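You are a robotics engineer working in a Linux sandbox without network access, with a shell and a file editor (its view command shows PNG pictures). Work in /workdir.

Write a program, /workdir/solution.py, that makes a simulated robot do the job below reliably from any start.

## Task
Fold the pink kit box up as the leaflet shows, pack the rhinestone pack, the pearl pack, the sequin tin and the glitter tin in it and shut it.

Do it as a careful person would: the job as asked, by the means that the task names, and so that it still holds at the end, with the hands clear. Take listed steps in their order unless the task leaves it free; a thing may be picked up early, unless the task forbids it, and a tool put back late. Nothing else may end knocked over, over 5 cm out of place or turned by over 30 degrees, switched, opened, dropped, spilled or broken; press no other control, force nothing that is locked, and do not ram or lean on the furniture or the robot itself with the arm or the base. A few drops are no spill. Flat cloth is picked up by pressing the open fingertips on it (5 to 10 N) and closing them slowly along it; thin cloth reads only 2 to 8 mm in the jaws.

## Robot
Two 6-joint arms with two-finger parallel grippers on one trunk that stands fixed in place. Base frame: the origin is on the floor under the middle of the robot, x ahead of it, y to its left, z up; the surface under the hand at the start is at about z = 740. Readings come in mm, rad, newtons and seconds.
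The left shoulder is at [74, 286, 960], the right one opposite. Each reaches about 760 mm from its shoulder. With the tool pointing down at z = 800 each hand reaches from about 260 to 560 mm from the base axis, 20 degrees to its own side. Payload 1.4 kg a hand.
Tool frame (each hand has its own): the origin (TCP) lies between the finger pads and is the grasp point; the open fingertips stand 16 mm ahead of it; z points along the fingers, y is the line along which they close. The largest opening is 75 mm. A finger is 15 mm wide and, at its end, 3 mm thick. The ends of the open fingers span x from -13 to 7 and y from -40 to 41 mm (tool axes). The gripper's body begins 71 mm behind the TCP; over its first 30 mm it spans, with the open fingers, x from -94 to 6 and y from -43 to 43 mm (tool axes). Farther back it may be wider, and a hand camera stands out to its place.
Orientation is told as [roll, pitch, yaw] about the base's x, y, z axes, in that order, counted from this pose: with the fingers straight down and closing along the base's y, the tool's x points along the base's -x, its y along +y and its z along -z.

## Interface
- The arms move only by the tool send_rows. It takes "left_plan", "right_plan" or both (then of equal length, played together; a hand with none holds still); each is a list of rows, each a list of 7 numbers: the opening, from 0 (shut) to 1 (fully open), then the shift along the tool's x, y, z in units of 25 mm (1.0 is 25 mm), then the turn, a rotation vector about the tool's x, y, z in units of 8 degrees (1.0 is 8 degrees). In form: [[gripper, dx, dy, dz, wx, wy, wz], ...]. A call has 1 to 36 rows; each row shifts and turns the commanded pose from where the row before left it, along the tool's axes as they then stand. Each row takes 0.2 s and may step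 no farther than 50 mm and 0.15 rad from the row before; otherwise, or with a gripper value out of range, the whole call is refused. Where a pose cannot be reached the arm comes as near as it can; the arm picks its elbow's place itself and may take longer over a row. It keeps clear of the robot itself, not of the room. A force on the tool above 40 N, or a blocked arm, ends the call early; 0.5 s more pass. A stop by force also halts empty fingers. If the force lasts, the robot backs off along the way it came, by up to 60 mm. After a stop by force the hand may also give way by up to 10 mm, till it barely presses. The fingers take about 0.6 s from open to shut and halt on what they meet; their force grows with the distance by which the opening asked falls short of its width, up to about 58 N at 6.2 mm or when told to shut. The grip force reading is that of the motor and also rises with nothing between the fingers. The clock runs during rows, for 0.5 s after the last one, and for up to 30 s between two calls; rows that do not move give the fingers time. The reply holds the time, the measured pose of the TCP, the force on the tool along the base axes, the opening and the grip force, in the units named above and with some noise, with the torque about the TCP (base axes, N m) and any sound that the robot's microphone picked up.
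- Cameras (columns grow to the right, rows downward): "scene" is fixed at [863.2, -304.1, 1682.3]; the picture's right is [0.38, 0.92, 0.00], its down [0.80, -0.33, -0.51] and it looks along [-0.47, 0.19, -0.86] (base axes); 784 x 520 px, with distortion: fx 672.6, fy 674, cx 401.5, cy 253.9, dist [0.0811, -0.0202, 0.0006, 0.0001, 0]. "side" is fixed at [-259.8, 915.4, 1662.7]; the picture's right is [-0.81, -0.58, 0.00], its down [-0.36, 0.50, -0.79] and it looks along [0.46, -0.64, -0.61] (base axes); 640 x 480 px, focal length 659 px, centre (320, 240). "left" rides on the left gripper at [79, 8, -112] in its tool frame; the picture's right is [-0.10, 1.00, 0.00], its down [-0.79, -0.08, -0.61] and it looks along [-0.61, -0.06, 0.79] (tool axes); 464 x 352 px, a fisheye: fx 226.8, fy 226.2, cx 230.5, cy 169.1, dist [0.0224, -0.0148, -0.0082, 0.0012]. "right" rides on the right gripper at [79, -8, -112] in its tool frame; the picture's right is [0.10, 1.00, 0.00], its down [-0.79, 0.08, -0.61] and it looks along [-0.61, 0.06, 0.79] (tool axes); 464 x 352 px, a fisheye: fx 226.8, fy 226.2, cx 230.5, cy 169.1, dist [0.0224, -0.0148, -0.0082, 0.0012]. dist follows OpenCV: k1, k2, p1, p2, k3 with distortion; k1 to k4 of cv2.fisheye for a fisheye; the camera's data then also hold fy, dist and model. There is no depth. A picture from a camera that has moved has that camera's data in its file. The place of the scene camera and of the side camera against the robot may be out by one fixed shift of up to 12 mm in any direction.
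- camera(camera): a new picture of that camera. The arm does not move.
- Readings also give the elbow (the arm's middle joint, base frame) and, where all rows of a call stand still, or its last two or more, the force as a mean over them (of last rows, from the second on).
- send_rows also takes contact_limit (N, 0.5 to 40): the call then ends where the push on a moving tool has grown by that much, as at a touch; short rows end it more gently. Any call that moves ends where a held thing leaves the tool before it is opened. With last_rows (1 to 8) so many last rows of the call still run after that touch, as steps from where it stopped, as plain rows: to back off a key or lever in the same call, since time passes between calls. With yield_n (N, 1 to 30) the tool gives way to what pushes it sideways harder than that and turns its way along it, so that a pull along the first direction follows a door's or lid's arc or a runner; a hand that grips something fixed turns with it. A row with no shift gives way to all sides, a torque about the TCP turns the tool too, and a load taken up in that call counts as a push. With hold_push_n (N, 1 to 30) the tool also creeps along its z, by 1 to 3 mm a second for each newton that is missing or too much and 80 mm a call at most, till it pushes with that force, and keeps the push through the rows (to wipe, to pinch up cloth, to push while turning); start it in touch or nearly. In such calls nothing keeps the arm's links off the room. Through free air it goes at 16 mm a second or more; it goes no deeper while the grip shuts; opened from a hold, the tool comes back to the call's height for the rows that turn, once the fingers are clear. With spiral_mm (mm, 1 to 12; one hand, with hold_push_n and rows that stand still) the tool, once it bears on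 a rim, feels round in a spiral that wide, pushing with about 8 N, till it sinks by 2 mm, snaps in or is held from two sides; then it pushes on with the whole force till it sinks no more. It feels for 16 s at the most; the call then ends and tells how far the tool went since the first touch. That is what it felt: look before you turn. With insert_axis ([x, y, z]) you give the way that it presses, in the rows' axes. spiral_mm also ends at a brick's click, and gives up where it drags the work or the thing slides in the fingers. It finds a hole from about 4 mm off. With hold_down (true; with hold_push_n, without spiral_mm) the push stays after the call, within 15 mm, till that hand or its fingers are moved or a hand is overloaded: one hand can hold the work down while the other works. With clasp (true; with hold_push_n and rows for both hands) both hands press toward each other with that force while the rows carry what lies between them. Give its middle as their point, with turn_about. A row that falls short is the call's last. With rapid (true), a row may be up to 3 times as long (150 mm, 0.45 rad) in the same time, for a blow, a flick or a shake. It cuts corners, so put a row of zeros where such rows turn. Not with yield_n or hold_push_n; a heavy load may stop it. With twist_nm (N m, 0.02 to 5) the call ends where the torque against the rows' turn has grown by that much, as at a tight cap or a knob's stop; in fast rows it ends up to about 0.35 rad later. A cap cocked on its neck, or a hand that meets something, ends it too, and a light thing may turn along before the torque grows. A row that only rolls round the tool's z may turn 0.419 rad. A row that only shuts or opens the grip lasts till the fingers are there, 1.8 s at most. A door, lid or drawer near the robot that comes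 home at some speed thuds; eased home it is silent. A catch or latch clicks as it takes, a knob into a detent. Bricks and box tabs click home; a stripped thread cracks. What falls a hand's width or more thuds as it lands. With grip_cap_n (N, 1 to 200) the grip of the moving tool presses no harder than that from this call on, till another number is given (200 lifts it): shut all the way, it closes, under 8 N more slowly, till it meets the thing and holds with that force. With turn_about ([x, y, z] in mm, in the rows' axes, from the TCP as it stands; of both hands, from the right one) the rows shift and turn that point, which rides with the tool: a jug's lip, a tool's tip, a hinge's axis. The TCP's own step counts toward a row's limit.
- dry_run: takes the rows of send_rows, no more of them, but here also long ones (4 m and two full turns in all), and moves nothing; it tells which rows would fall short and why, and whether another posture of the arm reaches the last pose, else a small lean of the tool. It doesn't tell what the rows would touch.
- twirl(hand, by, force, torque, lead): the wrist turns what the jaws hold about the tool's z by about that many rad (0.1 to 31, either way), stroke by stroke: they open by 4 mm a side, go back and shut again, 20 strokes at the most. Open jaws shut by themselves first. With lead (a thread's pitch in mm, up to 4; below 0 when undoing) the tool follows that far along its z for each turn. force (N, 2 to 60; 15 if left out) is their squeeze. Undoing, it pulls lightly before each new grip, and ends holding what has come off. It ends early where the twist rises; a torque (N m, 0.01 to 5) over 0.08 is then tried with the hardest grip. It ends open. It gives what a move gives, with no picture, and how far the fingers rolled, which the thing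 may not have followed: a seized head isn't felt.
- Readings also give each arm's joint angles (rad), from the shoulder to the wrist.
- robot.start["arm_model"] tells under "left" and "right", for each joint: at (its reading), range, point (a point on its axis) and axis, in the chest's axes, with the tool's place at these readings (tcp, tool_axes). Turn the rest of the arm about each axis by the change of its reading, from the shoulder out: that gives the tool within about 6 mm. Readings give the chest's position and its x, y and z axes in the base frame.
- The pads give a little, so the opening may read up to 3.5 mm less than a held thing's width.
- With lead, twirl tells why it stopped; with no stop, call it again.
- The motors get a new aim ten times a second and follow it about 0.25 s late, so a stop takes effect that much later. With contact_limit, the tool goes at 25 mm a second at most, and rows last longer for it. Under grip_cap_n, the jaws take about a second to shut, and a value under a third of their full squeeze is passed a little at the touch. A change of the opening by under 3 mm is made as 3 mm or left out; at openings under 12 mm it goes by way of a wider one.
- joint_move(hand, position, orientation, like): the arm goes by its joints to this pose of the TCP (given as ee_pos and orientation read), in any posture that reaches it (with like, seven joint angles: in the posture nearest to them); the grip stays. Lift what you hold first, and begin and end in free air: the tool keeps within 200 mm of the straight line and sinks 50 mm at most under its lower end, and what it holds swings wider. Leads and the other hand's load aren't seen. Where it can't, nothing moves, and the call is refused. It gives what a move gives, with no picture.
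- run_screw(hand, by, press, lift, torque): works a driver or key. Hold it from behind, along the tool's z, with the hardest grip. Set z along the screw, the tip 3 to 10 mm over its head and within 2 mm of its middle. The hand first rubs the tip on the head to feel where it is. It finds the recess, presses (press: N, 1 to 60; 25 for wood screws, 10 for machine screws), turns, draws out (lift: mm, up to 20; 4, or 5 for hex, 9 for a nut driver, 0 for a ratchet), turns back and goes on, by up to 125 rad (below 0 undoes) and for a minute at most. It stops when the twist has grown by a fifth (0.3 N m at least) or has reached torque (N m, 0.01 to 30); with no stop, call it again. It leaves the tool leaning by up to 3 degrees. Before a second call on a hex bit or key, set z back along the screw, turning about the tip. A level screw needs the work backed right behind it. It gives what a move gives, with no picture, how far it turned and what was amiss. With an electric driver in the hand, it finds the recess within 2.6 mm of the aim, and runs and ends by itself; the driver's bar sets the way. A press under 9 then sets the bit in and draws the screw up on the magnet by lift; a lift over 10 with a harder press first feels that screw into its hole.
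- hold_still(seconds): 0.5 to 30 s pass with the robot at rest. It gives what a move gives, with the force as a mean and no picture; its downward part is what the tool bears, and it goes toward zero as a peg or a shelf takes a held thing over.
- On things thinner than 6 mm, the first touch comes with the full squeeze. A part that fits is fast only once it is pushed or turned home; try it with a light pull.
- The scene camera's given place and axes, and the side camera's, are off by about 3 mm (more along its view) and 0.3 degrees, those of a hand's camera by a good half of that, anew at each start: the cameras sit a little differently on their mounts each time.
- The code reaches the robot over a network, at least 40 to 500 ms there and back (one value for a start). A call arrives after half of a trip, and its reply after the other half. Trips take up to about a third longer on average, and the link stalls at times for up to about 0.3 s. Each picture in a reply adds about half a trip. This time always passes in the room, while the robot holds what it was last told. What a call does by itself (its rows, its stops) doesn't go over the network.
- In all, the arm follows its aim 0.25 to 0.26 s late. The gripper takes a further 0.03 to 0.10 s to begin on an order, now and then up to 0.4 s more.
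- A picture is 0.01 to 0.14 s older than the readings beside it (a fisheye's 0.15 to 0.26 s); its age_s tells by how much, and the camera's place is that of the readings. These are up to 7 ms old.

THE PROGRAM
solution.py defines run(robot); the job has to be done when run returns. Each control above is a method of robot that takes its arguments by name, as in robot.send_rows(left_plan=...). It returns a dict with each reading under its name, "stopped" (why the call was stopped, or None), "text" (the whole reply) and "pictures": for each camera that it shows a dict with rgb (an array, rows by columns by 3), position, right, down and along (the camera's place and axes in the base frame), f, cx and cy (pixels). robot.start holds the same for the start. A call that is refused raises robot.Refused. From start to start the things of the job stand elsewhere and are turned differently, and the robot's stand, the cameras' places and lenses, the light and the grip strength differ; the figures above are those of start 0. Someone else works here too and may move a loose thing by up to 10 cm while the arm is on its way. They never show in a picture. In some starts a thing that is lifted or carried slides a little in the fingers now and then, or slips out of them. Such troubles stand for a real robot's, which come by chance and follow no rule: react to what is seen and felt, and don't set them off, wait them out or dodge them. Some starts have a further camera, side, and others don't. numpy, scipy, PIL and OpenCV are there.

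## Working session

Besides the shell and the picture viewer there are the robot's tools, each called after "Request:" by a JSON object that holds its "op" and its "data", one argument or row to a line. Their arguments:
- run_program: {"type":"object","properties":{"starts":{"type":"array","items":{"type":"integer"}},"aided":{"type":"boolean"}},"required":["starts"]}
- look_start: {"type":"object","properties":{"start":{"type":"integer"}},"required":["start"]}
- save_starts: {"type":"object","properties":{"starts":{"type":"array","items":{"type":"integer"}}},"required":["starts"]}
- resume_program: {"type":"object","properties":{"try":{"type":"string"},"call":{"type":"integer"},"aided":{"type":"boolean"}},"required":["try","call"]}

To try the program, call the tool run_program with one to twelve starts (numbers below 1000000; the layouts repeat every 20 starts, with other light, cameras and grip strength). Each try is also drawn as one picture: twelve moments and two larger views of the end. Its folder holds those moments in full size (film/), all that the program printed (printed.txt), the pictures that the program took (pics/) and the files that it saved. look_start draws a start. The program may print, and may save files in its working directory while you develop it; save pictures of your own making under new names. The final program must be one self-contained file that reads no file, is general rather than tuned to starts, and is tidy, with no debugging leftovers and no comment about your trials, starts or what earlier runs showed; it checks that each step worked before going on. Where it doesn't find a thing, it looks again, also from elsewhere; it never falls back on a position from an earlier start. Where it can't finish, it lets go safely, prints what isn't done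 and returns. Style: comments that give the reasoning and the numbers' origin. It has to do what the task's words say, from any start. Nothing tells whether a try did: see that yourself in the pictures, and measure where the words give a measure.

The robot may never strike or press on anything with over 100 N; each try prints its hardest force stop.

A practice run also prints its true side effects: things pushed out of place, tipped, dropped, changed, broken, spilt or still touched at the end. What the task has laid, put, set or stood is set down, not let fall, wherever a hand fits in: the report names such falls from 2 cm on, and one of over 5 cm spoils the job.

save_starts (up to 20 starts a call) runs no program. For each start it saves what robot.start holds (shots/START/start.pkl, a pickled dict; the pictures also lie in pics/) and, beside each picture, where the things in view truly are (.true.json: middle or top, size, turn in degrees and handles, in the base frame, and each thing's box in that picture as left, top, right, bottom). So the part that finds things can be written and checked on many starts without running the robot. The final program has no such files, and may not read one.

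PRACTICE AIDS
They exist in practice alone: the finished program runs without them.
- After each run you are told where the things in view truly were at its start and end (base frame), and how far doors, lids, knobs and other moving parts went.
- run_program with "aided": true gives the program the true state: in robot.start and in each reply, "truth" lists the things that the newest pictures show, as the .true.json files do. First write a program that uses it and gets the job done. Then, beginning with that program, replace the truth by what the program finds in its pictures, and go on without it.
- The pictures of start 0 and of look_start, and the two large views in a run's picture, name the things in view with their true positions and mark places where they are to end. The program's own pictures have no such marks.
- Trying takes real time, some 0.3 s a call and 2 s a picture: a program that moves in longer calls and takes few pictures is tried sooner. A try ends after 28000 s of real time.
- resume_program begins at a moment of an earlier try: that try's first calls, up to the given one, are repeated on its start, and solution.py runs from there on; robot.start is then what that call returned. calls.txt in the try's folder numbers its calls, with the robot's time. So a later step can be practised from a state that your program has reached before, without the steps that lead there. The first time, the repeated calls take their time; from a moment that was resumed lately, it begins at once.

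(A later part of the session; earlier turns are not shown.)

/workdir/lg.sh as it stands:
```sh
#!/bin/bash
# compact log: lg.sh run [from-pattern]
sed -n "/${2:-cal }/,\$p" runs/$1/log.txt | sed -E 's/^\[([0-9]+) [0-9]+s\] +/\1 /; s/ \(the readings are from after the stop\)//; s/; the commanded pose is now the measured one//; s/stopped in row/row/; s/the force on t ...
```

Request:
{"op": "run_program", "data": {
  "starts": [99,84,85,86,87,88,89,90],
  "aided": true
}}

```text
start 99: the program ran to its end; ended at 2549 s after 1186 calls; force stops 0; side effects: none; picture: runs/082_start99/film.png
truly, at the start (base frame, mm): pink kit box middle [422.0, 193.0, 750.0], turned 0.0 degrees; rhinestone pack middle [378.0, -250.0, 757.0], turned -17.0 degrees; pink kit box inside top [422.0, 194.0, 752.0], turned 0.0 degrees; pearl pack middle [481.0, -218.0, 758.0], turned 142.0 degrees; sequin tin middle [400.0, -75.0, 758.0], turned 63.0 degrees; glitter tin middle [290.0, -150.0, 758.0], turned -160.0 degrees; pink kit box left front ear middle [314.0, 80.0, 750.0], turned to -0.0 degrees (shut 90.0, open 0.0); pink kit box left side middle [314.0, 193.0, 750.0], turned to -0.0 degrees (shut 90.0, open 0.0); pink kit box front wall middle [422.0, 79.0, 750.0], turned to -0.0 degrees (shut 90.0, open 0.0); pink kit box wall top middle [422.0, 49.0, 750.0], turned to 0.0 degrees (shut 90.0, open 0.0); pink kit box inner wall middle [422.0, 20.0, 750.0], turned to 0.0 degrees (shut 90.0, open 0.0); teal project board middle [422.0, 194.0, 744.0], turned -90.0 degrees; pink kit box left back ear middle [314.0, 305.0, 750.0], turned to 0.0 degrees (shut 90.0, open 0.0); pink kit box right front ear middle [530.0, 80.0, 750.0], turned to -0.0 degrees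 (shut 90.0, open 0.0); pink kit box back wall middle [422.0, 306.0, 750.0], turned to -0.0 degrees (shut 90.0, open 0.0); pink kit box right side middle [530.0, 192.0, 750.0], turned to -0.0 degrees (shut 90.0, open 0.0)
truly, at the end (base frame, mm): pink kit box middle [386.0, 3.0, 750.0], turned 6.0 degrees; rhinestone pack middle [418.0, -16.0, 761.0], turned 4.0 degrees; pink kit box inside top [386.0, 5.0, 752.0], turned 6.0 degrees; pearl pack middle [357.0, -21.0, 761.0], turned -174.0 degrees; sequin tin middle [354.0, 33.0, 761.0], turned -142.0 degrees; glitter tin middle [414.0, 57.0, 761.0], turned 86.0 degrees; teal project board middle [422.0, 194.0, 744.0], turned -90.0 degrees; pink kit box lid middle [376.0, 100.0, 871.0], turned to 53.0 degrees (shut 90.0, open 0.0); pink kit box wall top middle [394.0, -80.0, 804.0], turned to 78.9 degrees (shut 90.0, open 0.0); pink kit box front wall middle [395.0, -83.0, 777.0], turned to 89.6 degrees (shut 90.0, open 0.0); pink kit box inner wall middle [394.0, -76.0, 779.0], turned to 100.2 degrees (shut 90.0, open 0.0); pink kit box left lid wing middle [301.0, 72.0, 869.0], turned to 87.8 degrees (shut 90.0, open 0.0); pink kit box back wall middle [375.0, 106.0, 772.0], turned to 52.3 degrees (shut 90.0, open 0.0); pink kit box right lid wing middle [454.0, 87.0, 869.0], turned to 92.4 degrees (shut 90.0, open 0.0); pink kit box lid flap middle [380.0, 58.0, 958.0], turned to 53.5 degrees (shut 90.0, open 0.0); pink kit box left back ear middle [325.0, 81.0, 778.0], turned to 88.4 degrees (shut 90.0, open 0.0)
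truly, parts that move: pink kit box left front ear turns from 90 (shut) to 0 (open) degrees: -0 at the start, -16.5 to 157.6 on the way, 89.6 at the end; pink kit box left side turns from 90 (shut) to 0 (open) degrees: -0 at the start, -0 to 142.1 on the way, 88.9 at the end; pink kit box front wall turns from 90 (shut) to 0 (open) degrees: -0 at the start, -0.3 to 90.7 on the way, 89.6 at the end; pink kit box wall top turns from 90 (shut) to 0 (open) degrees: 0 at the start, -0.3 to 91.1 on the way, 78.9 at the end; pink kit box inner wall turns from 90 (shut) to 0 (open) degrees: 0 at the start, 0 to 110.5 on the way, 100.2 at the end; pink kit box left back ear turns from 90 (shut) to 0 (open) degrees: 0 at the start, -16.5 to 159.2 on the way, 88.4 at the end; pink kit box right front ear turns from 90 (shut) to 0 (open) degrees: -0 at the start, -19.5 to 155.3 on the way, 89.6 at the end; pink kit box back wall turns from 90 (shut) to 0 (open) degrees: -0 at the start, -2.1 to 90.6 on the way, 52.3 at the end
[1184 2534s] GAVE UP the lid does not stay shut

start 84: the program ran to its end; ended at 2486 s after 1107 calls; force stops 0; side effects: none; picture: runs/082_start84/film.png
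truly, at the start (base frame, mm): pink kit box middle [312.0, 225.0, 750.0], turned 45.0 degrees; rhinestone pack middle [590.0, 157.0, 758.0], turned -46.0 degrees; pink kit box inside top [311.0, 226.0, 752.0], turned 45.0 degrees; pearl pack middle [670.0, 80.0, 758.0], turned -162.0 degrees; sequin tin middle [559.0, -159.0, 756.0], turned 76.0 degrees; glitter tin middle [682.0, -35.0, 756.0], turned -134.0 degrees; teal project board middle [311.0, 226.0, 744.0], turned -45.0 degrees; pink kit box right side middle [389.0, 302.0, 750.0], turned to -0.0 degrees (shut 90.0, open 0.0); pink kit box back wall middle [232.0, 305.0, 750.0], turned to -0.0 degrees (shut 90.0, open 0.0); pink kit box left side middle [236.0, 149.0, 750.0], turned to -0.0 degrees (shut 90.0, open 0.0); pink kit box front wall middle [392.0, 145.0, 750.0], turned to -0.0 degrees (shut 90.0, open 0.0); pink kit box right back ear middle [309.0, 381.0, 750.0], turned to 0.0 degrees (shut 90.0, open 0.0); pink kit box right front ear middle [468.0, 222.0, 750.0], turned to -0.0 degrees (shut 90.0, open 0.0); pink kit box wall top middle [414.0, 124.0, 750.0], turned to -0.0 degrees (shut 90.0, open 0.0); pink kit box left back ear middle [156.0, 228.0, 750.0], turned to 0.0 degrees (shut 90.0, open 0.0); pink kit box left front ear middle [316.0, 69.0, 750.0], turned to -0.0 degrees (shut 90.0, open 0.0)
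truly, at the end (base frame, mm): pink kit box middle [472.0, -1.0, 750.0], turned 20.0 degrees; rhinestone pack middle [485.0, 46.0, 761.0], turned -159.0 degrees; pink kit box inside top [472.0, 0.0, 752.0], turned 20.0 degrees; pearl pack middle [510.0, -23.0, 761.0], turned -160.0 degrees; sequin tin middle [433.0, 17.0, 761.0], turned -81.0 degrees; glitter tin middle [452.0, -44.0, 761.0], turned 36.0 degrees; teal project board middle [312.0, 226.0, 744.0], turned -45.0 degrees; kit box leaflet middle [606.0, 459.0, 873.0], turned -56.0 degrees; pink kit box left front ear middle [453.0, -98.0, 777.0], turned to 89.6 degrees (shut 90.0, open 0.0); pink kit box wall top middle [502.0, -79.0, 804.0], turned to 78.8 degrees (shut 90.0, open 0.0); pink kit box left side middle [396.0, -30.0, 777.0], turned to 89.7 degrees (shut 90.0, open 0.0); pink kit box front wall middle [503.0, -83.0, 777.0], turned to 89.6 degrees (shut 90.0, open 0.0); pink kit box inner wall middle [500.0, -76.0, 779.0], turned to 100.3 degrees (shut 90.0, open 0.0); pink kit box left lid wing middle [398.0, -24.0, 779.0], turned to 88.1 degrees (shut 90.0, open 0.0); pink kit box lid flap middle [499.0, -72.0, 775.0], turned to 85.3 degrees (shut 90.0, open 0.0); pink kit box back wall middle [442.0, 81.0, 777.0], turned to 87.8 degrees (shut 90.0, open 0.0)
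truly, parts that move: pink kit box right side turns from 90 (shut) to 0 (open) degrees: -0 at the start, -0 to 144.4 on the way, 89.7 at the end; pink kit box back wall turns from 90 (shut) to 0 (open) degrees: -0 at the start, -1.2 to 90.5 on the way, 87.8 at the end; pink kit box left side turns from 90 (shut) to 0 (open) degrees: -0 at the start, -0 to 142.1 on the way, 89.7 at the end; pink kit box front wall turns from 90 (shut) to 0 (open) degrees: -0 at the start, -0.3 to 90.8 on the way, 89.6 at the end; pink kit box right back ear turns from 90 (shut) to 0 (open) degrees: 0 at the start, -22.5 to 153.2 on the way, 89.7 at the end; pink kit box right front ear turns from 90 (shut) to 0 (open) degrees: -0 at the start, -22.5 to 163.5 on the way, 89.6 at the end; pink kit box wall top turns from 90 (shut) to 0 (open) degrees: -0 at the start, -0.5 to 91.8 on the way, 78.8 at the end; pink kit box left back ear turns from 90 (shut) to 0 (open) degrees: 0 at the start, -13.9 to 165 on the way, 89.7 at the end
[1104 2472s] ALL DONE

start 85: the program ran to its end; ended at 2013 s after 905 calls; force stops 1, the hardest at 40 N; side effects: none; picture: runs/082_start85/film.png
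truly, at the start (base frame, mm): pink kit box middle [430.0, 196.0, 750.0], turned 0.0 degrees; rhinestone pack middle [417.0, -246.0, 757.0], turned -126.0 degrees; pink kit box inside top [430.0, 198.0, 752.0], turned 0.0 degrees; pearl pack middle [565.0, -83.0, 758.0], turned 139.0 degrees; sequin tin middle [501.0, -235.0, 758.0], turned 134.0 degrees; glitter tin middle [291.0, -110.0, 758.0], turned 102.0 degrees; pink kit box left front ear middle [322.0, 83.0, 750.0], turned to -0.0 degrees (shut 90.0, open 0.0); pink kit box left side middle [321.0, 196.0, 750.0], turned to -0.0 degrees (shut 90.0, open 0.0); pink kit box front wall middle [430.0, 83.0, 750.0], turned to -0.0 degrees (shut 90.0, open 0.0); pink kit box wall top middle [430.0, 53.0, 750.0], turned to -0.0 degrees (shut 90.0, open 0.0); teal project board middle [430.0, 198.0, 744.0], turned -90.0 degrees; pink kit box inner wall middle [430.0, 24.0, 750.0], turned to 0.0 degrees (shut 90.0, open 0.0); pink kit box left back ear middle [321.0, 308.0, 750.0], turned to 0.0 degrees (shut 90.0, open 0.0); pink kit box back wall middle [429.0, 310.0, 750.0], turned to -0.0 degrees (shut 90.0, open 0.0); pink kit box right front ear middle [538.0, 84.0, 750.0], turned to -0.0 degrees (shut 90.0, open 0.0); pink kit box right side middle [538.0, 197.0, 750.0], turned to -0.0 degrees (shut 90.0, open 0.0)
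truly, at the end (base frame, mm): pink kit box middle [388.0, 46.0, 750.0], turned 3.0 degrees; rhinestone pack middle [354.0, 12.0, 761.0], turned 4.0 degrees; pink kit box inside top [388.0, 48.0, 752.0], turned 3.0 degrees; pearl pack middle [413.0, 85.0, 761.0], turned -177.0 degrees; sequin tin middle [350.0, 79.0, 761.0], turned -42.0 degrees; glitter tin middle [422.0, 21.0, 761.0], turned 75.0 degrees; teal project board middle [430.0, 198.0, 744.0], turned -90.0 degrees; pink kit box left back ear middle [330.0, 126.0, 777.0], turned to 89.7 degrees (shut 90.0, open 0.0); pink kit box back wall middle [382.0, 133.0, 777.0], turned to 87.8 degrees (shut 90.0, open 0.0); pink kit box right back ear middle [435.0, 132.0, 777.0], turned to 89.5 degrees (shut 90.0, open 0.0); pink kit box left front ear middle [341.0, -41.0, 777.0], turned to 89.6 degrees (shut 90.0, open 0.0); pink kit box wall top middle [393.0, -37.0, 804.0], turned to 80.7 degrees (shut 90.0, open 0.0); pink kit box front wall middle [393.0, -41.0, 777.0], turned to 89.5 degrees (shut 90.0, open 0.0); pink kit box inner wall middle [393.0, -34.0, 778.0], turned to 98.4 degrees (shut 90.0, open 0.0); pink kit box lid flap middle [392.0, -29.0, 775.0], turned to 85.2 degrees (shut 90.0, open 0.0); pink kit box lid middle [387.0, 53.0, 800.0], turned to 94.6 degrees (shut 90.0, open 0.0)
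truly, parts that move: pink kit box left front ear turns from 90 (shut) to 0 (open) degrees: -0 at the start, -10 to 155.2 on the way, 89.6 at the end; pink kit box left side turns from 90 (shut) to 0 (open) degrees: -0 at the start, -0 to 139.5 on the way, 89.7 at the end; pink kit box front wall turns from 90 (shut) to 0 (open) degrees: -0 at the start, -0.2 to 90.8 on the way, 89.5 at the end; pink kit box wall top turns from 90 (shut) to 0 (open) degrees: -0 at the start, -0.4 to 94.7 on the way, 80.7 at the end; pink kit box inner wall turns from 90 (shut) to 0 (open) degrees: 0 at the start, 0 to 108.9 on the way, 98.4 at the end; pink kit box left back ear turns from 90 (shut) to 0 (open) degrees: 0 at the start, -10 to 152.9 on the way, 89.7 at the end; pink kit box back wall turns from 90 (shut) to 0 (open) degrees: -0 at the start, -1.7 to 90.5 on the way, 87.8 at the end; pink kit box right front ear turns from 90 (shut) to 0 (open) degrees: -0 at the start, -13 to 156.1 on the way, 89.6 at the end
[902 2002s] ALL DONE

start 86: the program ran to its end; ended at 2490 s after 1070 calls; force stops 1, the hardest at 40 N; side effects: none; picture: runs/082_start86/film.png
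truly, at the start (base frame, mm): pink kit box middle [440.0, 167.0, 750.0], turned 0.0 degrees; rhinestone pack middle [596.0, -144.0, 758.0], turned 93.0 degrees; pink kit box inside top [440.0, 168.0, 752.0], turned 0.0 degrees; pearl pack middle [475.0, -93.0, 758.0], turned -92.0 degrees; sequin tin middle [582.0, -37.0, 758.0], turned -108.0 degrees; glitter tin middle [300.0, -36.0, 758.0], turned -17.0 degrees; pink kit box left side middle [331.0, 166.0, 750.0], turned to -0.0 degrees (shut 90.0, open 0.0); pink kit box left front ear middle [333.0, 53.0, 750.0], turned to -0.0 degrees (shut 90.0, open 0.0); pink kit box left back ear middle [331.0, 278.0, 750.0], turned to 0.0 degrees (shut 90.0, open 0.0); teal project board middle [440.0, 168.0, 744.0], turned -90.0 degrees; pink kit box front wall middle [441.0, 53.0, 750.0], turned to -0.0 degrees (shut 90.0, open 0.0); pink kit box wall top middle [441.0, 24.0, 750.0], turned to -0.0 degrees (shut 90.0, open 0.0); pink kit box back wall middle [439.0, 280.0, 750.0], turned to -0.0 degrees (shut 90.0, open 0.0); pink kit box inner wall middle [441.0, -6.0, 750.0], turned to -0.0 degrees (shut 90.0, open 0.0); pink kit box right side middle [548.0, 168.0, 750.0], turned to -0.0 degrees (shut 90.0, open 0.0); pink kit box right front ear middle [549.0, 55.0, 750.0], turned to -0.0 degrees (shut 90.0, open 0.0)
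truly, at the end (base frame, mm): pink kit box middle [408.0, 66.0, 750.0], turned 0.0 degrees; rhinestone pack middle [376.0, 104.0, 761.0], turned 179.0 degrees; pink kit box inside top [408.0, 68.0, 752.0], turned 0.0 degrees; pearl pack middle [378.0, 39.0, 761.0], turned 0.0 degrees; sequin tin middle [436.0, 105.0, 761.0], turned -106.0 degrees; glitter tin middle [443.0, 42.0, 761.0], turned 74.0 degrees; pink kit box left back ear middle [356.0, 150.0, 777.0], turned to 89.5 degrees (shut 90.0, open 0.0); pink kit box back wall middle [409.0, 154.0, 777.0], turned to 87.7 degrees (shut 90.0, open 0.0); teal project board middle [440.0, 167.0, 744.0], turned -89.0 degrees; pink kit box right back ear middle [461.0, 149.0, 777.0], turned to 89.6 degrees (shut 90.0, open 0.0); pink kit box left lid wing middle [330.0, 71.0, 779.0], turned to 88.1 degrees (shut 90.0, open 0.0); pink kit box lid middle [408.0, 73.0, 800.0], turned to 94.6 degrees (shut 90.0, open 0.0); pink kit box left side middle [327.0, 67.0, 777.0], turned to 89.7 degrees (shut 90.0, open 0.0); pink kit box left front ear middle [356.0, -17.0, 777.0], turned to 89.6 degrees (shut 90.0, open 0.0); pink kit box wall top middle [408.0, -17.0, 804.0], turned to 81.7 degrees (shut 90.0, open 0.0); pink kit box front wall middle [408.0, -21.0, 777.0], turned to 89.5 degrees (shut 90.0, open 0.0)
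truly, parts that move: pink kit box left side turns from 90 (shut) to 0 (open) degrees: -0 at the start, -0 to 140.5 on the way, 89.7 at the end; pink kit box left front ear turns from 90 (shut) to 0 (open) degrees: -0 at the start, -12.2 to 159.4 on the way, 89.6 at the end; pink kit box left back ear turns from 90 (shut) to 0 (open) degrees: 0 at the start, -12.2 to 163.4 on the way, 89.5 at the end; pink kit box front wall turns from 90 (shut) to 0 (open) degrees: -0 at the start, -0.4 to 91.2 on the way, 89.5 at the end; pink kit box wall top turns from 90 (shut) to 0 (open) degrees: -0 at the start, -0.4 to 92.9 on the way, 81.7 at the end; pink kit box back wall turns from 90 (shut) to 0 (open) degrees: -0 at the start, -7.9 to 90.5 on the way, 87.7 at the end; pink kit box inner wall turns from 90 (shut) to 0 (open) degrees: -0 at the start, -0 to 106.5 on the way, 97.5 at the end; pink kit box right side turns from 90 (shut) to 0 (open) degrees: -0 at the start, -0 to 139.3 on the way, 89.7 at the end
[1067 2478s] ALL DONE

start 87: the program ran to its end; ended at 2171 s after 966 calls; force stops 0; side effects: none; picture: runs/082_start87/film.png
truly, at the start (base frame, mm): pink kit box middle [339.0, 39.0, 750.0], turned 0.0 degrees; rhinestone pack middle [278.0, -278.0, 758.0], turned -155.0 degrees; pink kit box inside top [339.0, 41.0, 752.0], turned 0.0 degrees; pearl pack middle [355.0, -290.0, 758.0], turned 149.0 degrees; sequin tin middle [456.0, -175.0, 758.0], turned 76.0 degrees; glitter tin middle [327.0, -390.0, 758.0], turned -168.0 degrees; pink kit box left side middle [231.0, 39.0, 750.0], turned to -0.0 degrees (shut 90.0, open 0.0); teal project board middle [339.0, 41.0, 744.0], turned -90.0 degrees; pink kit box left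 front ear middle [231.0, -74.0, 750.0], turned to -0.0 degrees (shut 90.0, open 0.0); pink kit box front wall middle [339.0, -74.0, 750.0], turned to -0.0 degrees (shut 90.0, open 0.0); pink kit box wall top middle [340.0, -104.0, 750.0], turned to -0.0 degrees (shut 90.0, open 0.0); pink kit box left back ear middle [231.0, 151.0, 750.0], turned to 0.0 degrees (shut 90.0, open 0.0); pink kit box back wall middle [339.0, 152.0, 750.0], turned to -0.0 degrees (shut 90.0, open 0.0); pink kit box inner wall middle [340.0, -134.0, 750.0], turned to -0.0 degrees (shut 90.0, open 0.0); pink kit box right side middle [447.0, 39.0, 750.0], turned to -0.0 degrees (shut 90.0, open 0.0); pink kit box right front ear middle [447.0, -73.0, 750.0], turned to -0.0 degrees (shut 90.0, open 0.0)
truly, at the end (base frame, mm): pink kit box middle [415.0, 57.0, 750.0], turned -1.0 degrees; rhinestone pack middle [381.0, 29.0, 761.0], turned -1.0 degrees; pink kit box inside top [415.0, 59.0, 752.0], turned -1.0 degrees; pearl pack middle [382.0, 98.0, 761.0], turned 177.0 degrees; sequin tin middle [446.0, 24.0, 761.0], turned -136.0 degrees; glitter tin middle [445.0, 84.0, 761.0], turned 11.0 degrees; pink kit box left back ear middle [364.0, 141.0, 777.0], turned to 89.8 degrees (shut 90.0, open 0.0); pink kit box back wall middle [416.0, 145.0, 777.0], turned to 87.8 degrees (shut 90.0, open 0.0); pink kit box right back ear middle [468.0, 140.0, 777.0], turned to 89.6 degrees (shut 90.0, open 0.0); pink kit box left front ear middle [362.0, -26.0, 777.0], turned to 89.6 degrees (shut 90.0, open 0.0); pink kit box wall top middle [414.0, -27.0, 804.0], turned to 78.9 degrees (shut 90.0, open 0.0); pink kit box left lid wing middle [339.0, 62.0, 779.0], turned to 90.6 degrees (shut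 90.0, open 0.0); pink kit box front wall middle [414.0, -30.0, 777.0], turned to 89.6 degrees (shut 90.0, open 0.0); pink kit box left side middle [334.0, 58.0, 777.0], turned to 89.7 degrees (shut 90.0, open 0.0); pink kit box lid middle [415.0, 64.0, 800.0], turned to 94.5 degrees (shut 90.0, open 0.0); pink kit box inner wall middle [415.0, -23.0, 779.0], turned to 100.2 degrees (shut 90.0, open 0.0)
truly, parts that move: pink kit box left side turns from 90 (shut) to 0 (open) degrees: -0 at the start, -0 to 140 on the way, 89.7 at the end; pink kit box left front ear turns from 90 (shut) to 0 (open) degrees: -0 at the start, -11.1 to 157 on the way, 89.6 at the end; pink kit box front wall turns from 90 (shut) to 0 (open) degrees: -0 at the start, -0 to 90.9 on the way, 89.6 at the end; pink kit box wall top turns from 90 (shut) to 0 (open) degrees: -0 at the start, -0.4 to 89.4 on the way, 78.9 at the end; pink kit box left back ear turns from 90 (shut) to 0 (open) degrees: 0 at the start, -11.1 to 161.6 on the way, 89.8 at the end; pink kit box back wall turns from 90 (shut) to 0 (open) degrees: -0 at the start, -2 to 90.6 on the way, 87.8 at the end; pink kit box inner wall turns from 90 (shut) to 0 (open) degrees: -0 at the start, -0 to 110.7 on the way, 100.2 at the end; pink kit box right side turns from 90 (shut) to 0 (open) degrees: -0 at the start, -0 to 143.3 on the way, 89.7 at the end
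[963 2159s] ALL DONE

start 88: the program ran to its end; ended at 2175 s after 964 calls; force stops 0; side effects: none; picture: runs/082_start88/film.png
truly, at the start (base frame, mm): pink kit box middle [379.0, 113.0, 750.0], turned -8.0 degrees; rhinestone pack middle [365.0, -150.0, 758.0], turned -9.0 degrees; pink kit box inside top [379.0, 114.0, 752.0], turned -8.0 degrees; pearl pack middle [541.0, -336.0, 758.0], turned -99.0 degrees; sequin tin middle [435.0, -390.0, 755.0], turned 114.0 degrees; glitter tin middle [250.0, -241.0, 758.0], turned -27.0 degrees; pink kit box left front ear middle [257.0, 16.0, 750.0], turned to -0.0 degrees (shut 90.0, open 0.0); pink kit box front wall middle [363.0, 0.0, 750.0], turned to -0.0 degrees (shut 90.0, open 0.0); pink kit box wall top middle [359.0, -29.0, 750.0], turned to 0.0 degrees (shut 90.0, open 0.0); pink kit box left side middle [272.0, 128.0, 750.0], turned to -0.0 degrees (shut 90.0, open 0.0); pink kit box inner wall middle [355.0, -58.0, 750.0], turned to 0.0 degrees (shut 90.0, open 0.0); teal project board middle [380.0, 61.0, 744.0], turned -89.0 degrees; pink kit box right front ear middle [470.0, -14.0, 750.0], turned to -0.0 degrees (shut 90.0, open 0.0); pink kit box left back ear middle [288.0, 239.0, 750.0], turned to 0.0 degrees (shut 90.0, open 0.0); pink kit box right side middle [486.0, 97.0, 750.0], turned to -0.0 degrees (shut 90.0, open 0.0); pink kit box back wall middle [395.0, 225.0, 750.0], turned to -0.0 degrees (shut 90.0, open 0.0)
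truly, at the end (base frame, mm): pink kit box middle [363.0, 72.0, 750.0], turned 4.0 degrees; pink kit box inside top [363.0, 74.0, 752.0], turned 4.0 degrees; pink t-shirt middle [437.0, 640.0, 762.0], its own corners (two of the hem, then the upper outer ends) [[386.0, 617.0, 743.0], [441.0, 646.0, 742.0], [469.0, 578.0, 741.0], [393.0, 755.0, 741.0]], the middle of its top edge [482.0, 675.0, 742.0], 22% lying open; pink kit box back wall middle [357.0, 160.0, 777.0], turned to 87.8 degrees (shut 90.0, open 0.0); pink kit box right back ear middle [409.0, 159.0, 777.0], turned to 89.9 degrees (shut 90.0, open 0.0); pink kit box wall top middle [370.0, -11.0, 804.0], turned to 78.1 degrees (shut 90.0, open 0.0); pink kit box front wall middle [370.0, -14.0, 777.0], turned to 89.6 degrees (shut 90.0, open 0.0); pink kit box lid middle [363.0, 79.0, 800.0], turned to 94.5 degrees (shut 90.0, open 0.0); pink kit box inner wall middle [369.0, -7.0, 779.0], turned to 100.9 degrees (shut 90.0, open 0.0); pink kit box lid flap middle [369.0, -3.0, 775.0], turned to 85.3 degrees (shut 90.0, open 0.0); pink kit box left lid wing middle [286.0, 71.0, 779.0], turned to 89.4 degrees (shut 90.0, open 0.0); pink kit box left side middle [282.0, 66.0, 777.0], turned to 89.7 degrees (shut 90.0, open 0.0); pink kit box right lid wing middle [438.0, 82.0, 779.0], turned to 93.7 degrees (shut 90.0, open 0.0); pink kit box right side middle [445.0, 78.0, 777.0], turned to 89.7 degrees (shut 90.0, open 0.0); teal project board middle [380.0, 61.0, 744.0], turned -89.0 degrees
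truly, parts that move: pink kit box left front ear turns from 90 (shut) to 0 (open) degrees: -0 at the start, -6.9 to 155.6 on the way, 89.6 at the end; pink kit box front wall turns from 90 (shut) to 0 (open) degrees: -0 at the start, -0.2 to 91.2 on the way, 89.6 at the end; pink kit box wall top turns from 90 (shut) to 0 (open) degrees: 0 at the start, -0.4 to 83.2 on the way, 78.1 at the end; pink kit box left side turns from 90 (shut) to 0 (open) degrees: -0 at the start, -0 to 138 on the way, 89.7 at the end; pink kit box inner wall turns from 90 (shut) to 0 (open) degrees: 0 at the start, 0 to 110.4 on the way, 100.9 at the end; pink kit box right front ear turns from 90 (shut) to 0 (open) degrees: -0 at the start, -21.2 to 159.4 on the way, 89.6 at the end; pink kit box left back ear turns from 90 (shut) to 0 (open) degrees: 0 at the start, -6.8 to 157 on the way, 90.2 at the end; pink kit box right side turns from 90 (shut) to 0 (open) degrees: -0 at the start, -0 to 145.7 on the way, 89.7 at the end
[961 2165s] ALL DONE

start 89: the program ran to its end; ended at 1937 s after 933 calls; force stops 0; side effects: none; picture: runs/082_start89/film.png
truly, at the start (base frame, mm): pink kit box middle [380.0, 204.0, 750.0], turned 0.0 degrees; rhinestone pack middle [255.0, -89.0, 758.0], turned 27.0 degrees; pink kit box inside top [380.0, 205.0, 752.0], turned 0.0 degrees; pearl pack middle [447.0, -211.0, 758.0], turned -174.0 degrees; sequin tin middle [256.0, -172.0, 758.0], turned 64.0 degrees; glitter tin middle [374.0, -170.0, 758.0], turned 103.0 degrees; pink kit box left front ear middle [271.0, 92.0, 750.0], turned to -0.0 degrees (shut 90.0, open 0.0); pink kit box wall top middle [379.0, 61.0, 750.0], turned to -0.0 degrees (shut 90.0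, open 0.0); pink kit box inner wall middle [379.0, 31.0, 750.0], turned to -0.0 degrees (shut 90.0, open 0.0); pink kit box front wall middle [379.0, 90.0, 750.0], turned to -0.0 degrees (shut 90.0, open 0.0); pink kit box left side middle [272.0, 204.0, 750.0], turned to -0.0 degrees (shut 90.0, open 0.0); teal project board middle [380.0, 205.0, 744.0], turned -90.0 degrees; pink kit box right front ear middle [487.0, 91.0, 750.0], turned to -0.0 degrees (shut 90.0, open 0.0); pink kit box left back ear middle [272.0, 317.0, 750.0], turned to 0.0 degrees (shut 90.0, open 0.0); pink kit box right side middle [488.0, 203.0, 750.0], turned to -0.0 degrees (shut 90.0, open 0.0); pink kit box back wall middle [380.0, 317.0, 750.0], turned to -0.0 degrees (shut 90.0, open 0.0)
truly, at the end (base frame, mm): pink kit box middle [353.0, 53.0, 750.0], turned 2.0 degrees; rhinestone pack middle [381.0, 93.0, 761.0], turned 3.0 degrees; pink kit box inside top [353.0, 55.0, 752.0], turned 2.0 degrees; teal project board middle [380.0, 205.0, 744.0], turned -90.0 degrees; pink kit box back wall middle [349.0, 141.0, 777.0], turned to 87.8 degrees (shut 90.0, open 0.0); pink kit box left back ear middle [297.0, 134.0, 777.0], turned to 89.9 degrees (shut 90.0, open 0.0); pink kit box right back ear middle [401.0, 139.0, 777.0], turned to 89.8 degrees (shut 90.0, open 0.0); pink kit box wall top middle [356.0, -30.0, 804.0], turned to 81.2 degrees (shut 90.0, open 0.0); pink kit box front wall middle [357.0, -34.0, 777.0], turned to 89.5 degrees (shut 90.0, open 0.0); pink kit box inner wall middle [356.0, -27.0, 778.0], turned to 97.9 degrees (shut 90.0, open 0.0); pink kit box lid middle [352.0, 60.0, 800.0], turned to 94.5 degrees (shut 90.0, open 0.0); pink t-shirt middle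 [437.0, 790.0, 762.0], its own corners (two of the hem, then the upper outer ends) [[386.0, 767.0, 743.0], [441.0, 796.0, 742.0], [469.0, 728.0, 741.0], [393.0, 905.0, 741.0]], the middle of its top edge [482.0, 825.0, 742.0], 22% lying open; pink kit box left lid wing middle [275.0, 54.0, 779.0], turned to 88.1 degrees (shut 90.0, open 0.0); pink kit box left side middle [271.0, 50.0, 777.0], turned to 89.7 degrees (shut 90.0, open 0.0); pink kit box right lid wing middle [429.0, 61.0, 779.0], turned to 90.5 degrees (shut 90.0, open 0.0); pink kit box right side middle [434.0, 57.0, 777.0], turned to 89.7 degrees (shut 90.0, open 0.0)
truly, parts that move: pink kit box left front ear turns from 90 (shut) to 0 (open) degrees: -0 at the start, -11.7 to 158 on the way, 89.6 at the end; pink kit box wall top turns from 90 (shut) to 0 (open) degrees: -0 at the start, -0.3 to 97 on the way, 81.2 at the end; pink kit box inner wall turns from 90 (shut) to 0 (open) degrees: -0 at the start, -0 to 110 on the way, 97.9 at the end; pink kit box front wall turns from 90 (shut) to 0 (open) degrees: -0 at the start, -0.3 to 90.7 on the way, 89.5 at the end; pink kit box left side turns from 90 (shut) to 0 (open) degrees: -0 at the start, -0 to 140.3 on the way, 89.7 at the end; pink kit box right front ear turns from 90 (shut) to 0 (open) degrees: -0 at the start, -26.2 to 148.7 on the way, 89.6 at the end; pink kit box left back ear turns from 90 (shut) to 0 (open) degrees: 0 at the start, -11.7 to 163 on the way, 89.9 at the end; pink kit box right side turns from 90 (shut) to 0 (open) degrees: -0 at the start, -0 to 147.4 on the way, 89.7 at the end
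[930 1927s] ALL DONE

start 90: the program ran to its end; ended at 1865 s after 940 calls; force stops 0; side effects: kit pearls was dropped, not set down; pearl pack was let fall 7 cm into its place; picture: runs/082_start90/film.png
truly, at the start (base frame, mm): pink kit box middle [385.0, 65.0, 750.0], turned -1.0 degrees; rhinestone pack middle [365.0, -179.0, 758.0], turned 112.0 degrees; pink kit box inside top [385.0, 67.0, 752.0], turned -1.0 degrees; pearl pack middle [265.0, -118.0, 758.0], turned -83.0 degrees; sequin tin middle [279.0, -210.0, 758.0], turned -78.0 degrees; glitter tin middle [260.0, -299.0, 758.0], turned 15.0 degrees; pink kit box left side middle [277.0, 67.0, 750.0], turned to -0.0 degrees (shut 90.0, open 0.0); pink kit box left front ear middle [275.0, -46.0, 750.0], turned to -0.0 degrees (shut 90.0, open 0.0); teal project board middle [385.0, 67.0, 744.0], turned -91.0 degrees; pink kit box left back ear middle [278.0, 179.0, 750.0], turned to 0.0 degrees (shut 90.0, open 0.0); pink kit box front wall middle [383.0, -48.0, 750.0], turned to -0.0 degrees (shut 90.0, open 0.0); pink kit box wall top middle [383.0, -78.0, 750.0], turned to -0.0 degrees (shut 90.0, open 0.0); pink kit box back wall middle [386.0, 179.0, 750.0], turned to -0.0 degrees (shut 90.0, open 0.0); pink kit box inner wall middle [382.0, -107.0, 750.0], turned to -0.0 degrees (shut 90.0, open 0.0); pink kit box right side middle [493.0, 64.0, 750.0], turned to -0.0 degrees (shut 90.0, open 0.0); pink kit box right front ear middle [491.0, -49.0, 750.0], turned to -0.0 degrees (shut 90.0, open 0.0)
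truly, at the end (base frame, mm): pink kit box middle [374.0, 60.0, 750.0], turned 6.0 degrees; rhinestone pack middle [405.0, 32.0, 761.0], turned -174.0 degrees; pink kit box inside top [374.0, 62.0, 752.0], turned 6.0 degrees; pearl pack middle [288.0, -60.0, 758.0], turned -107.0 degrees; sequin tin middle [279.0, -211.0, 758.0], turned -78.0 degrees; glitter tin middle [260.0, -299.0, 758.0], turned 15.0 degrees; pink kit box lid flap middle [344.0, 372.0, 770.0], turned to 62.3 degrees (shut 90.0, open 0.0); pink kit box left lid wing middle [275.0, 277.0, 771.0], turned to 88.1 degrees (shut 90.0, open 0.0); pink kit box lid middle [353.0, 281.0, 751.0], turned to -0.1 degrees (shut 90.0, open 0.0); pink kit box right lid wing middle [429.0, 291.0, 771.0], turned to 91.2 degrees (shut 90.0, open 0.0); pink t-shirt middle [437.0, 640.0, 762.0], its own corners (two of the hem, then the upper outer ends) [[386.0, 617.0, 743.0], [441.0, 646.0, 742.0], [469.0, 578.0, 741.0], [393.0, 755.0, 741.0]], the middle of its top edge [482.0, 675.0, 742.0], 22% lying open; pink kit box back wall middle [363.0, 173.0, 751.0], turned to 0.1 degrees (shut 90.0, open 0.0); pink kit box left back ear middle [314.0, 137.0, 778.0], turned to 93.1 degrees (shut 90.0, open 0.0); pink kit box right back ear middle [419.0, 147.0, 778.0], turned to 92.5 degrees (shut 90.0, open 0.0); pink kit box wall top middle [382.0, -23.0, 804.0], turned to 82.6 degrees (shut 90.0, open 0.0); pink kit box front wall middle [383.0, -26.0, 777.0], turned to 89.5 degrees (shut 90.0, open 0.0)
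truly, parts that move: pink kit box left side turns from 90 (shut) to 0 (open) degrees: -0 at the start, -0 to 141.2 on the way, 88.8 at the end; pink kit box left front ear turns from 90 (shut) to 0 (open) degrees: -0 at the start, -13.5 to 162.9 on the way, 89.6 at the end; pink kit box left back ear turns from 90 (shut) to 0 (open) degrees: 0 at the start, -13.5 to 158.6 on the way, 93.1 at the end; pink kit box front wall turns from 90 (shut) to 0 (open) degrees: -0 at the start, -0 to 90.8 on the way, 89.5 at the end; pink kit box wall top turns from 90 (shut) to 0 (open) degrees: -0 at the start, -0.3 to 90.9 on the way, 82.6 at the end; pink kit box back wall turns from 90 (shut) to 0 (open) degrees: -0 at the start, -1.9 to 1.6 on the way, 0.1 at the end; pink kit box inner wall turns from 90 (shut) to 0 (open) degrees: -0 at the start, -0 to 111.4 on the way, 96.6 at the end; pink kit box right side turns from 90 (shut) to 0 (open) degrees: -0 at the start, -0 to 140.6 on the way, 88.8 at the end
[937 1859s] GAVE UP the pearl pack is not packed
```

```bash
cd /workdir && ./lg.sh 082_start90 'MARK pack' | head -80; ./lg.sh 082_start99 'MARK shut' | head -90
```

```text
859 MARK packing the rhinestone pack true: fw90 wt83 iw96 lf62 ls89 lfe90 lbe93 llw88 rs89 rfe90 rbe92 rlw91
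862 find_th (375,67,5) e(1,2,-1)
862 find rhine find_t [ 365. -173.  758.] e[ 0.  1. -0.] 3
862 plan pack: r 0 42
865 find rhine pick [ 365. -172.  757.] e[-1.  2. -1.] 1
874 pack (375,67,5) e(1,2,-1)
874 find rhine pack [405.  38. 761.] e[ 0.  1. -0.] 0
874 MARK packing the pearl pack true: fw90 wt83 iw97 lf62 ls89 lfe90 lbe93 llw88 rs89 rfe90 rbe92 rlw91
877 find_th (375,67,5)
877 find pearl find_t [ 269. -111.  758.] e[4. 2. 0.] -87
877 plan pack: l -1 42
880 find pearl pick [ 265. -111.  758.] e[-0.  2. -0.] 0
883 find pearl pick [ 266. -115.  758.] e[ 1. -2.  0.] 6
886 STOP row 11 (left hand): LEFT @ travel<carry<pack<run
888 letting go: row 11 (left hand): LEFT
891 find_th (375,67,5) e(1,2,-1)
891 find pearl find_t [283. -61. 758.] e[-5. -6. -0.] -36
891 plan pack: r 10 42
894 find pearl pick [286. -55. 758.] e[-2. -0. -0.] -0
894 letting go: no arm can carry the pearl pack
898 find_th (375,67,5) e(1,2,-1)
898 find pearl find_t [283. -61. 758.] e[-5. -6. -0.] -34
898 plan pack: r 12 42
901 find pearl pick [286. -55. 758.] e[-2. -0. -0.] -0
901 letting go: no arm can carry the pearl pack
905 find_th (375,67,5) e(1,2,-1)
905 find pearl find_t [283. -61. 758.] e[-5. -6. -0.] -33
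905 plan pack: r 13 42
908 find pearl pick [287. -56. 758.] e[-2. -1. -0.] -0
908 letting go: no arm can carry the pearl pack
912 find_th (375,67,5) e(1,2,-1)
912 find pearl find_t [283. -60. 758.] e[-5. -5. -0.] -38
912 plan pack: r 10 42
915 find pearl pick [287. -56. 758.] e[-1. -1. -0.] 0
915 letting go: no arm can carry the pearl pack
919 find_th (375,67,5) e(1,2,-1)
919 find pearl find_t [284. -61. 758.] e[-4. -6. -0.] -37
919 plan pack: r 10 42
922 find pearl pick [287. -56. 758.] e[-1. -1. -0.] 1
922 letting go: no arm can carry the pearl pack
926 find_th (375,67,5) e(1,2,-1)
926 find pearl find_t [283. -60. 758.] e[-5. -5. -0.] -37
926 plan pack: r 10 42
929 find pearl pick [286. -55. 758.] e[-2. -0. -0.] -0
929 letting go: no arm can carry the pearl pack
933 find_th (375,67,5) e(1,2,-1)
933 find pearl find_t [284. -61. 758.] e[-4. -6. -0.] -37
933 plan pack: r 9 42
936 find pearl pick [286. -55. 758.] e[-2. -0. -0.] 1
936 letting go: no arm can carry the pearl pack
937 GAVE UP the pearl pack is not packed
940 MARK end true: fw90 wt83 iw97 lf62 ls89 lfe90 lbe93 llw88 rs89 rfe90 rbe92 rlw91
1082 MARK shutting the lid true: fw90 wt80 iw99 lf65 ls89 lfe90 lbe94 llw88 rs89 rfe90 rbe92 rlw94
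1085 shut (379,60,4) bw=-0/0 lid=0/-0 lf=63/65
1085 plan shut: l 4 1 -20
1095 bring_l (381,48,4)
1096 LAG [-1. -1. -1.] [-14. -38. -50.] bring_lid_over<shut<run
1097 LAG [-1. -3. 69.] [-14. -38. -50.] bring_lid_over<shut<run
1098 LAG [ 2.  8. -1.] [-14. -39. -50.] bring_lid_over<shut<run
1104 tuck (387,20,4) e(-2,2,-1) lid=43/29 lf=41/-1
1116 tuck (386,10,4) e(-2,2,-2) bw=89/74 lid=46/56 lf=64/-1
1121 tuck (386,10,4) e(-2,2,-2) lid=47/56 lf=52/-1 (bw 89/74)
1133 tuck (386,10,4) e(-3,1,-2) bw=89/73 lid=46/56 lf=66/-1
1138 tuck (386,10,4) e(-3,2,-2) lid=47/56 lf=52/-1 (bw 89/73)
1150 tuck (386,10,4) e(-3,1,-2) bw=90/73 lid=44/56 lf=65/-1
1155 tuck (386,10,4) e(-3,2,-2) lid=45/56 lf=55/-1 (bw 90/73)
1167 tuck (386,10,4) e(-3,2,-2) bw=90/73 lid=44/56 lf=65/-1
1167 letting go: the lid's flap does not go in
1172 shut (386,10,4) e(-3,2,-2) bw=90/52 lid=44/53 lf=65/54
1172 letting go: the box is not seen
1174 shut (386,10,4) e(-3,2,-2) bw=90/52 lid=44/53 lf=65/54
1174 letting go: the box is not seen
1176 shut (386,10,4) e(-3,2,-2) bw=90/52 lid=44/53 lf=65/54
1176 letting go: the box is not seen
1178 shut (386,10,4) e(-3,2,-2) bw=90/52 lid=44/53 lf=65/54
1178 letting go: the box is not seen
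1180 shut (386,10,4) e(-3,2,-2) bw=90/52 lid=44/53 lf=65/54
1180 letting go: the box is not seen
1182 shut (386,10,4) e(-3,2,-2) bw=90/52 lid=44/53 lf=65/54
1182 letting go: the box is not seen
1184 shut (386,10,4) e(-3,2,-2) bw=90/52 lid=44/53 lf=65/54
1184 letting go: the box is not seen
1184 GAVE UP the lid does not stay shut
1186 MARK end true: fw90 wt79 iw100 bw52 lid53 lf54 ls89 lfe90 lbe88 llw88 rs89 rfe90 rbe89 rlw92
```

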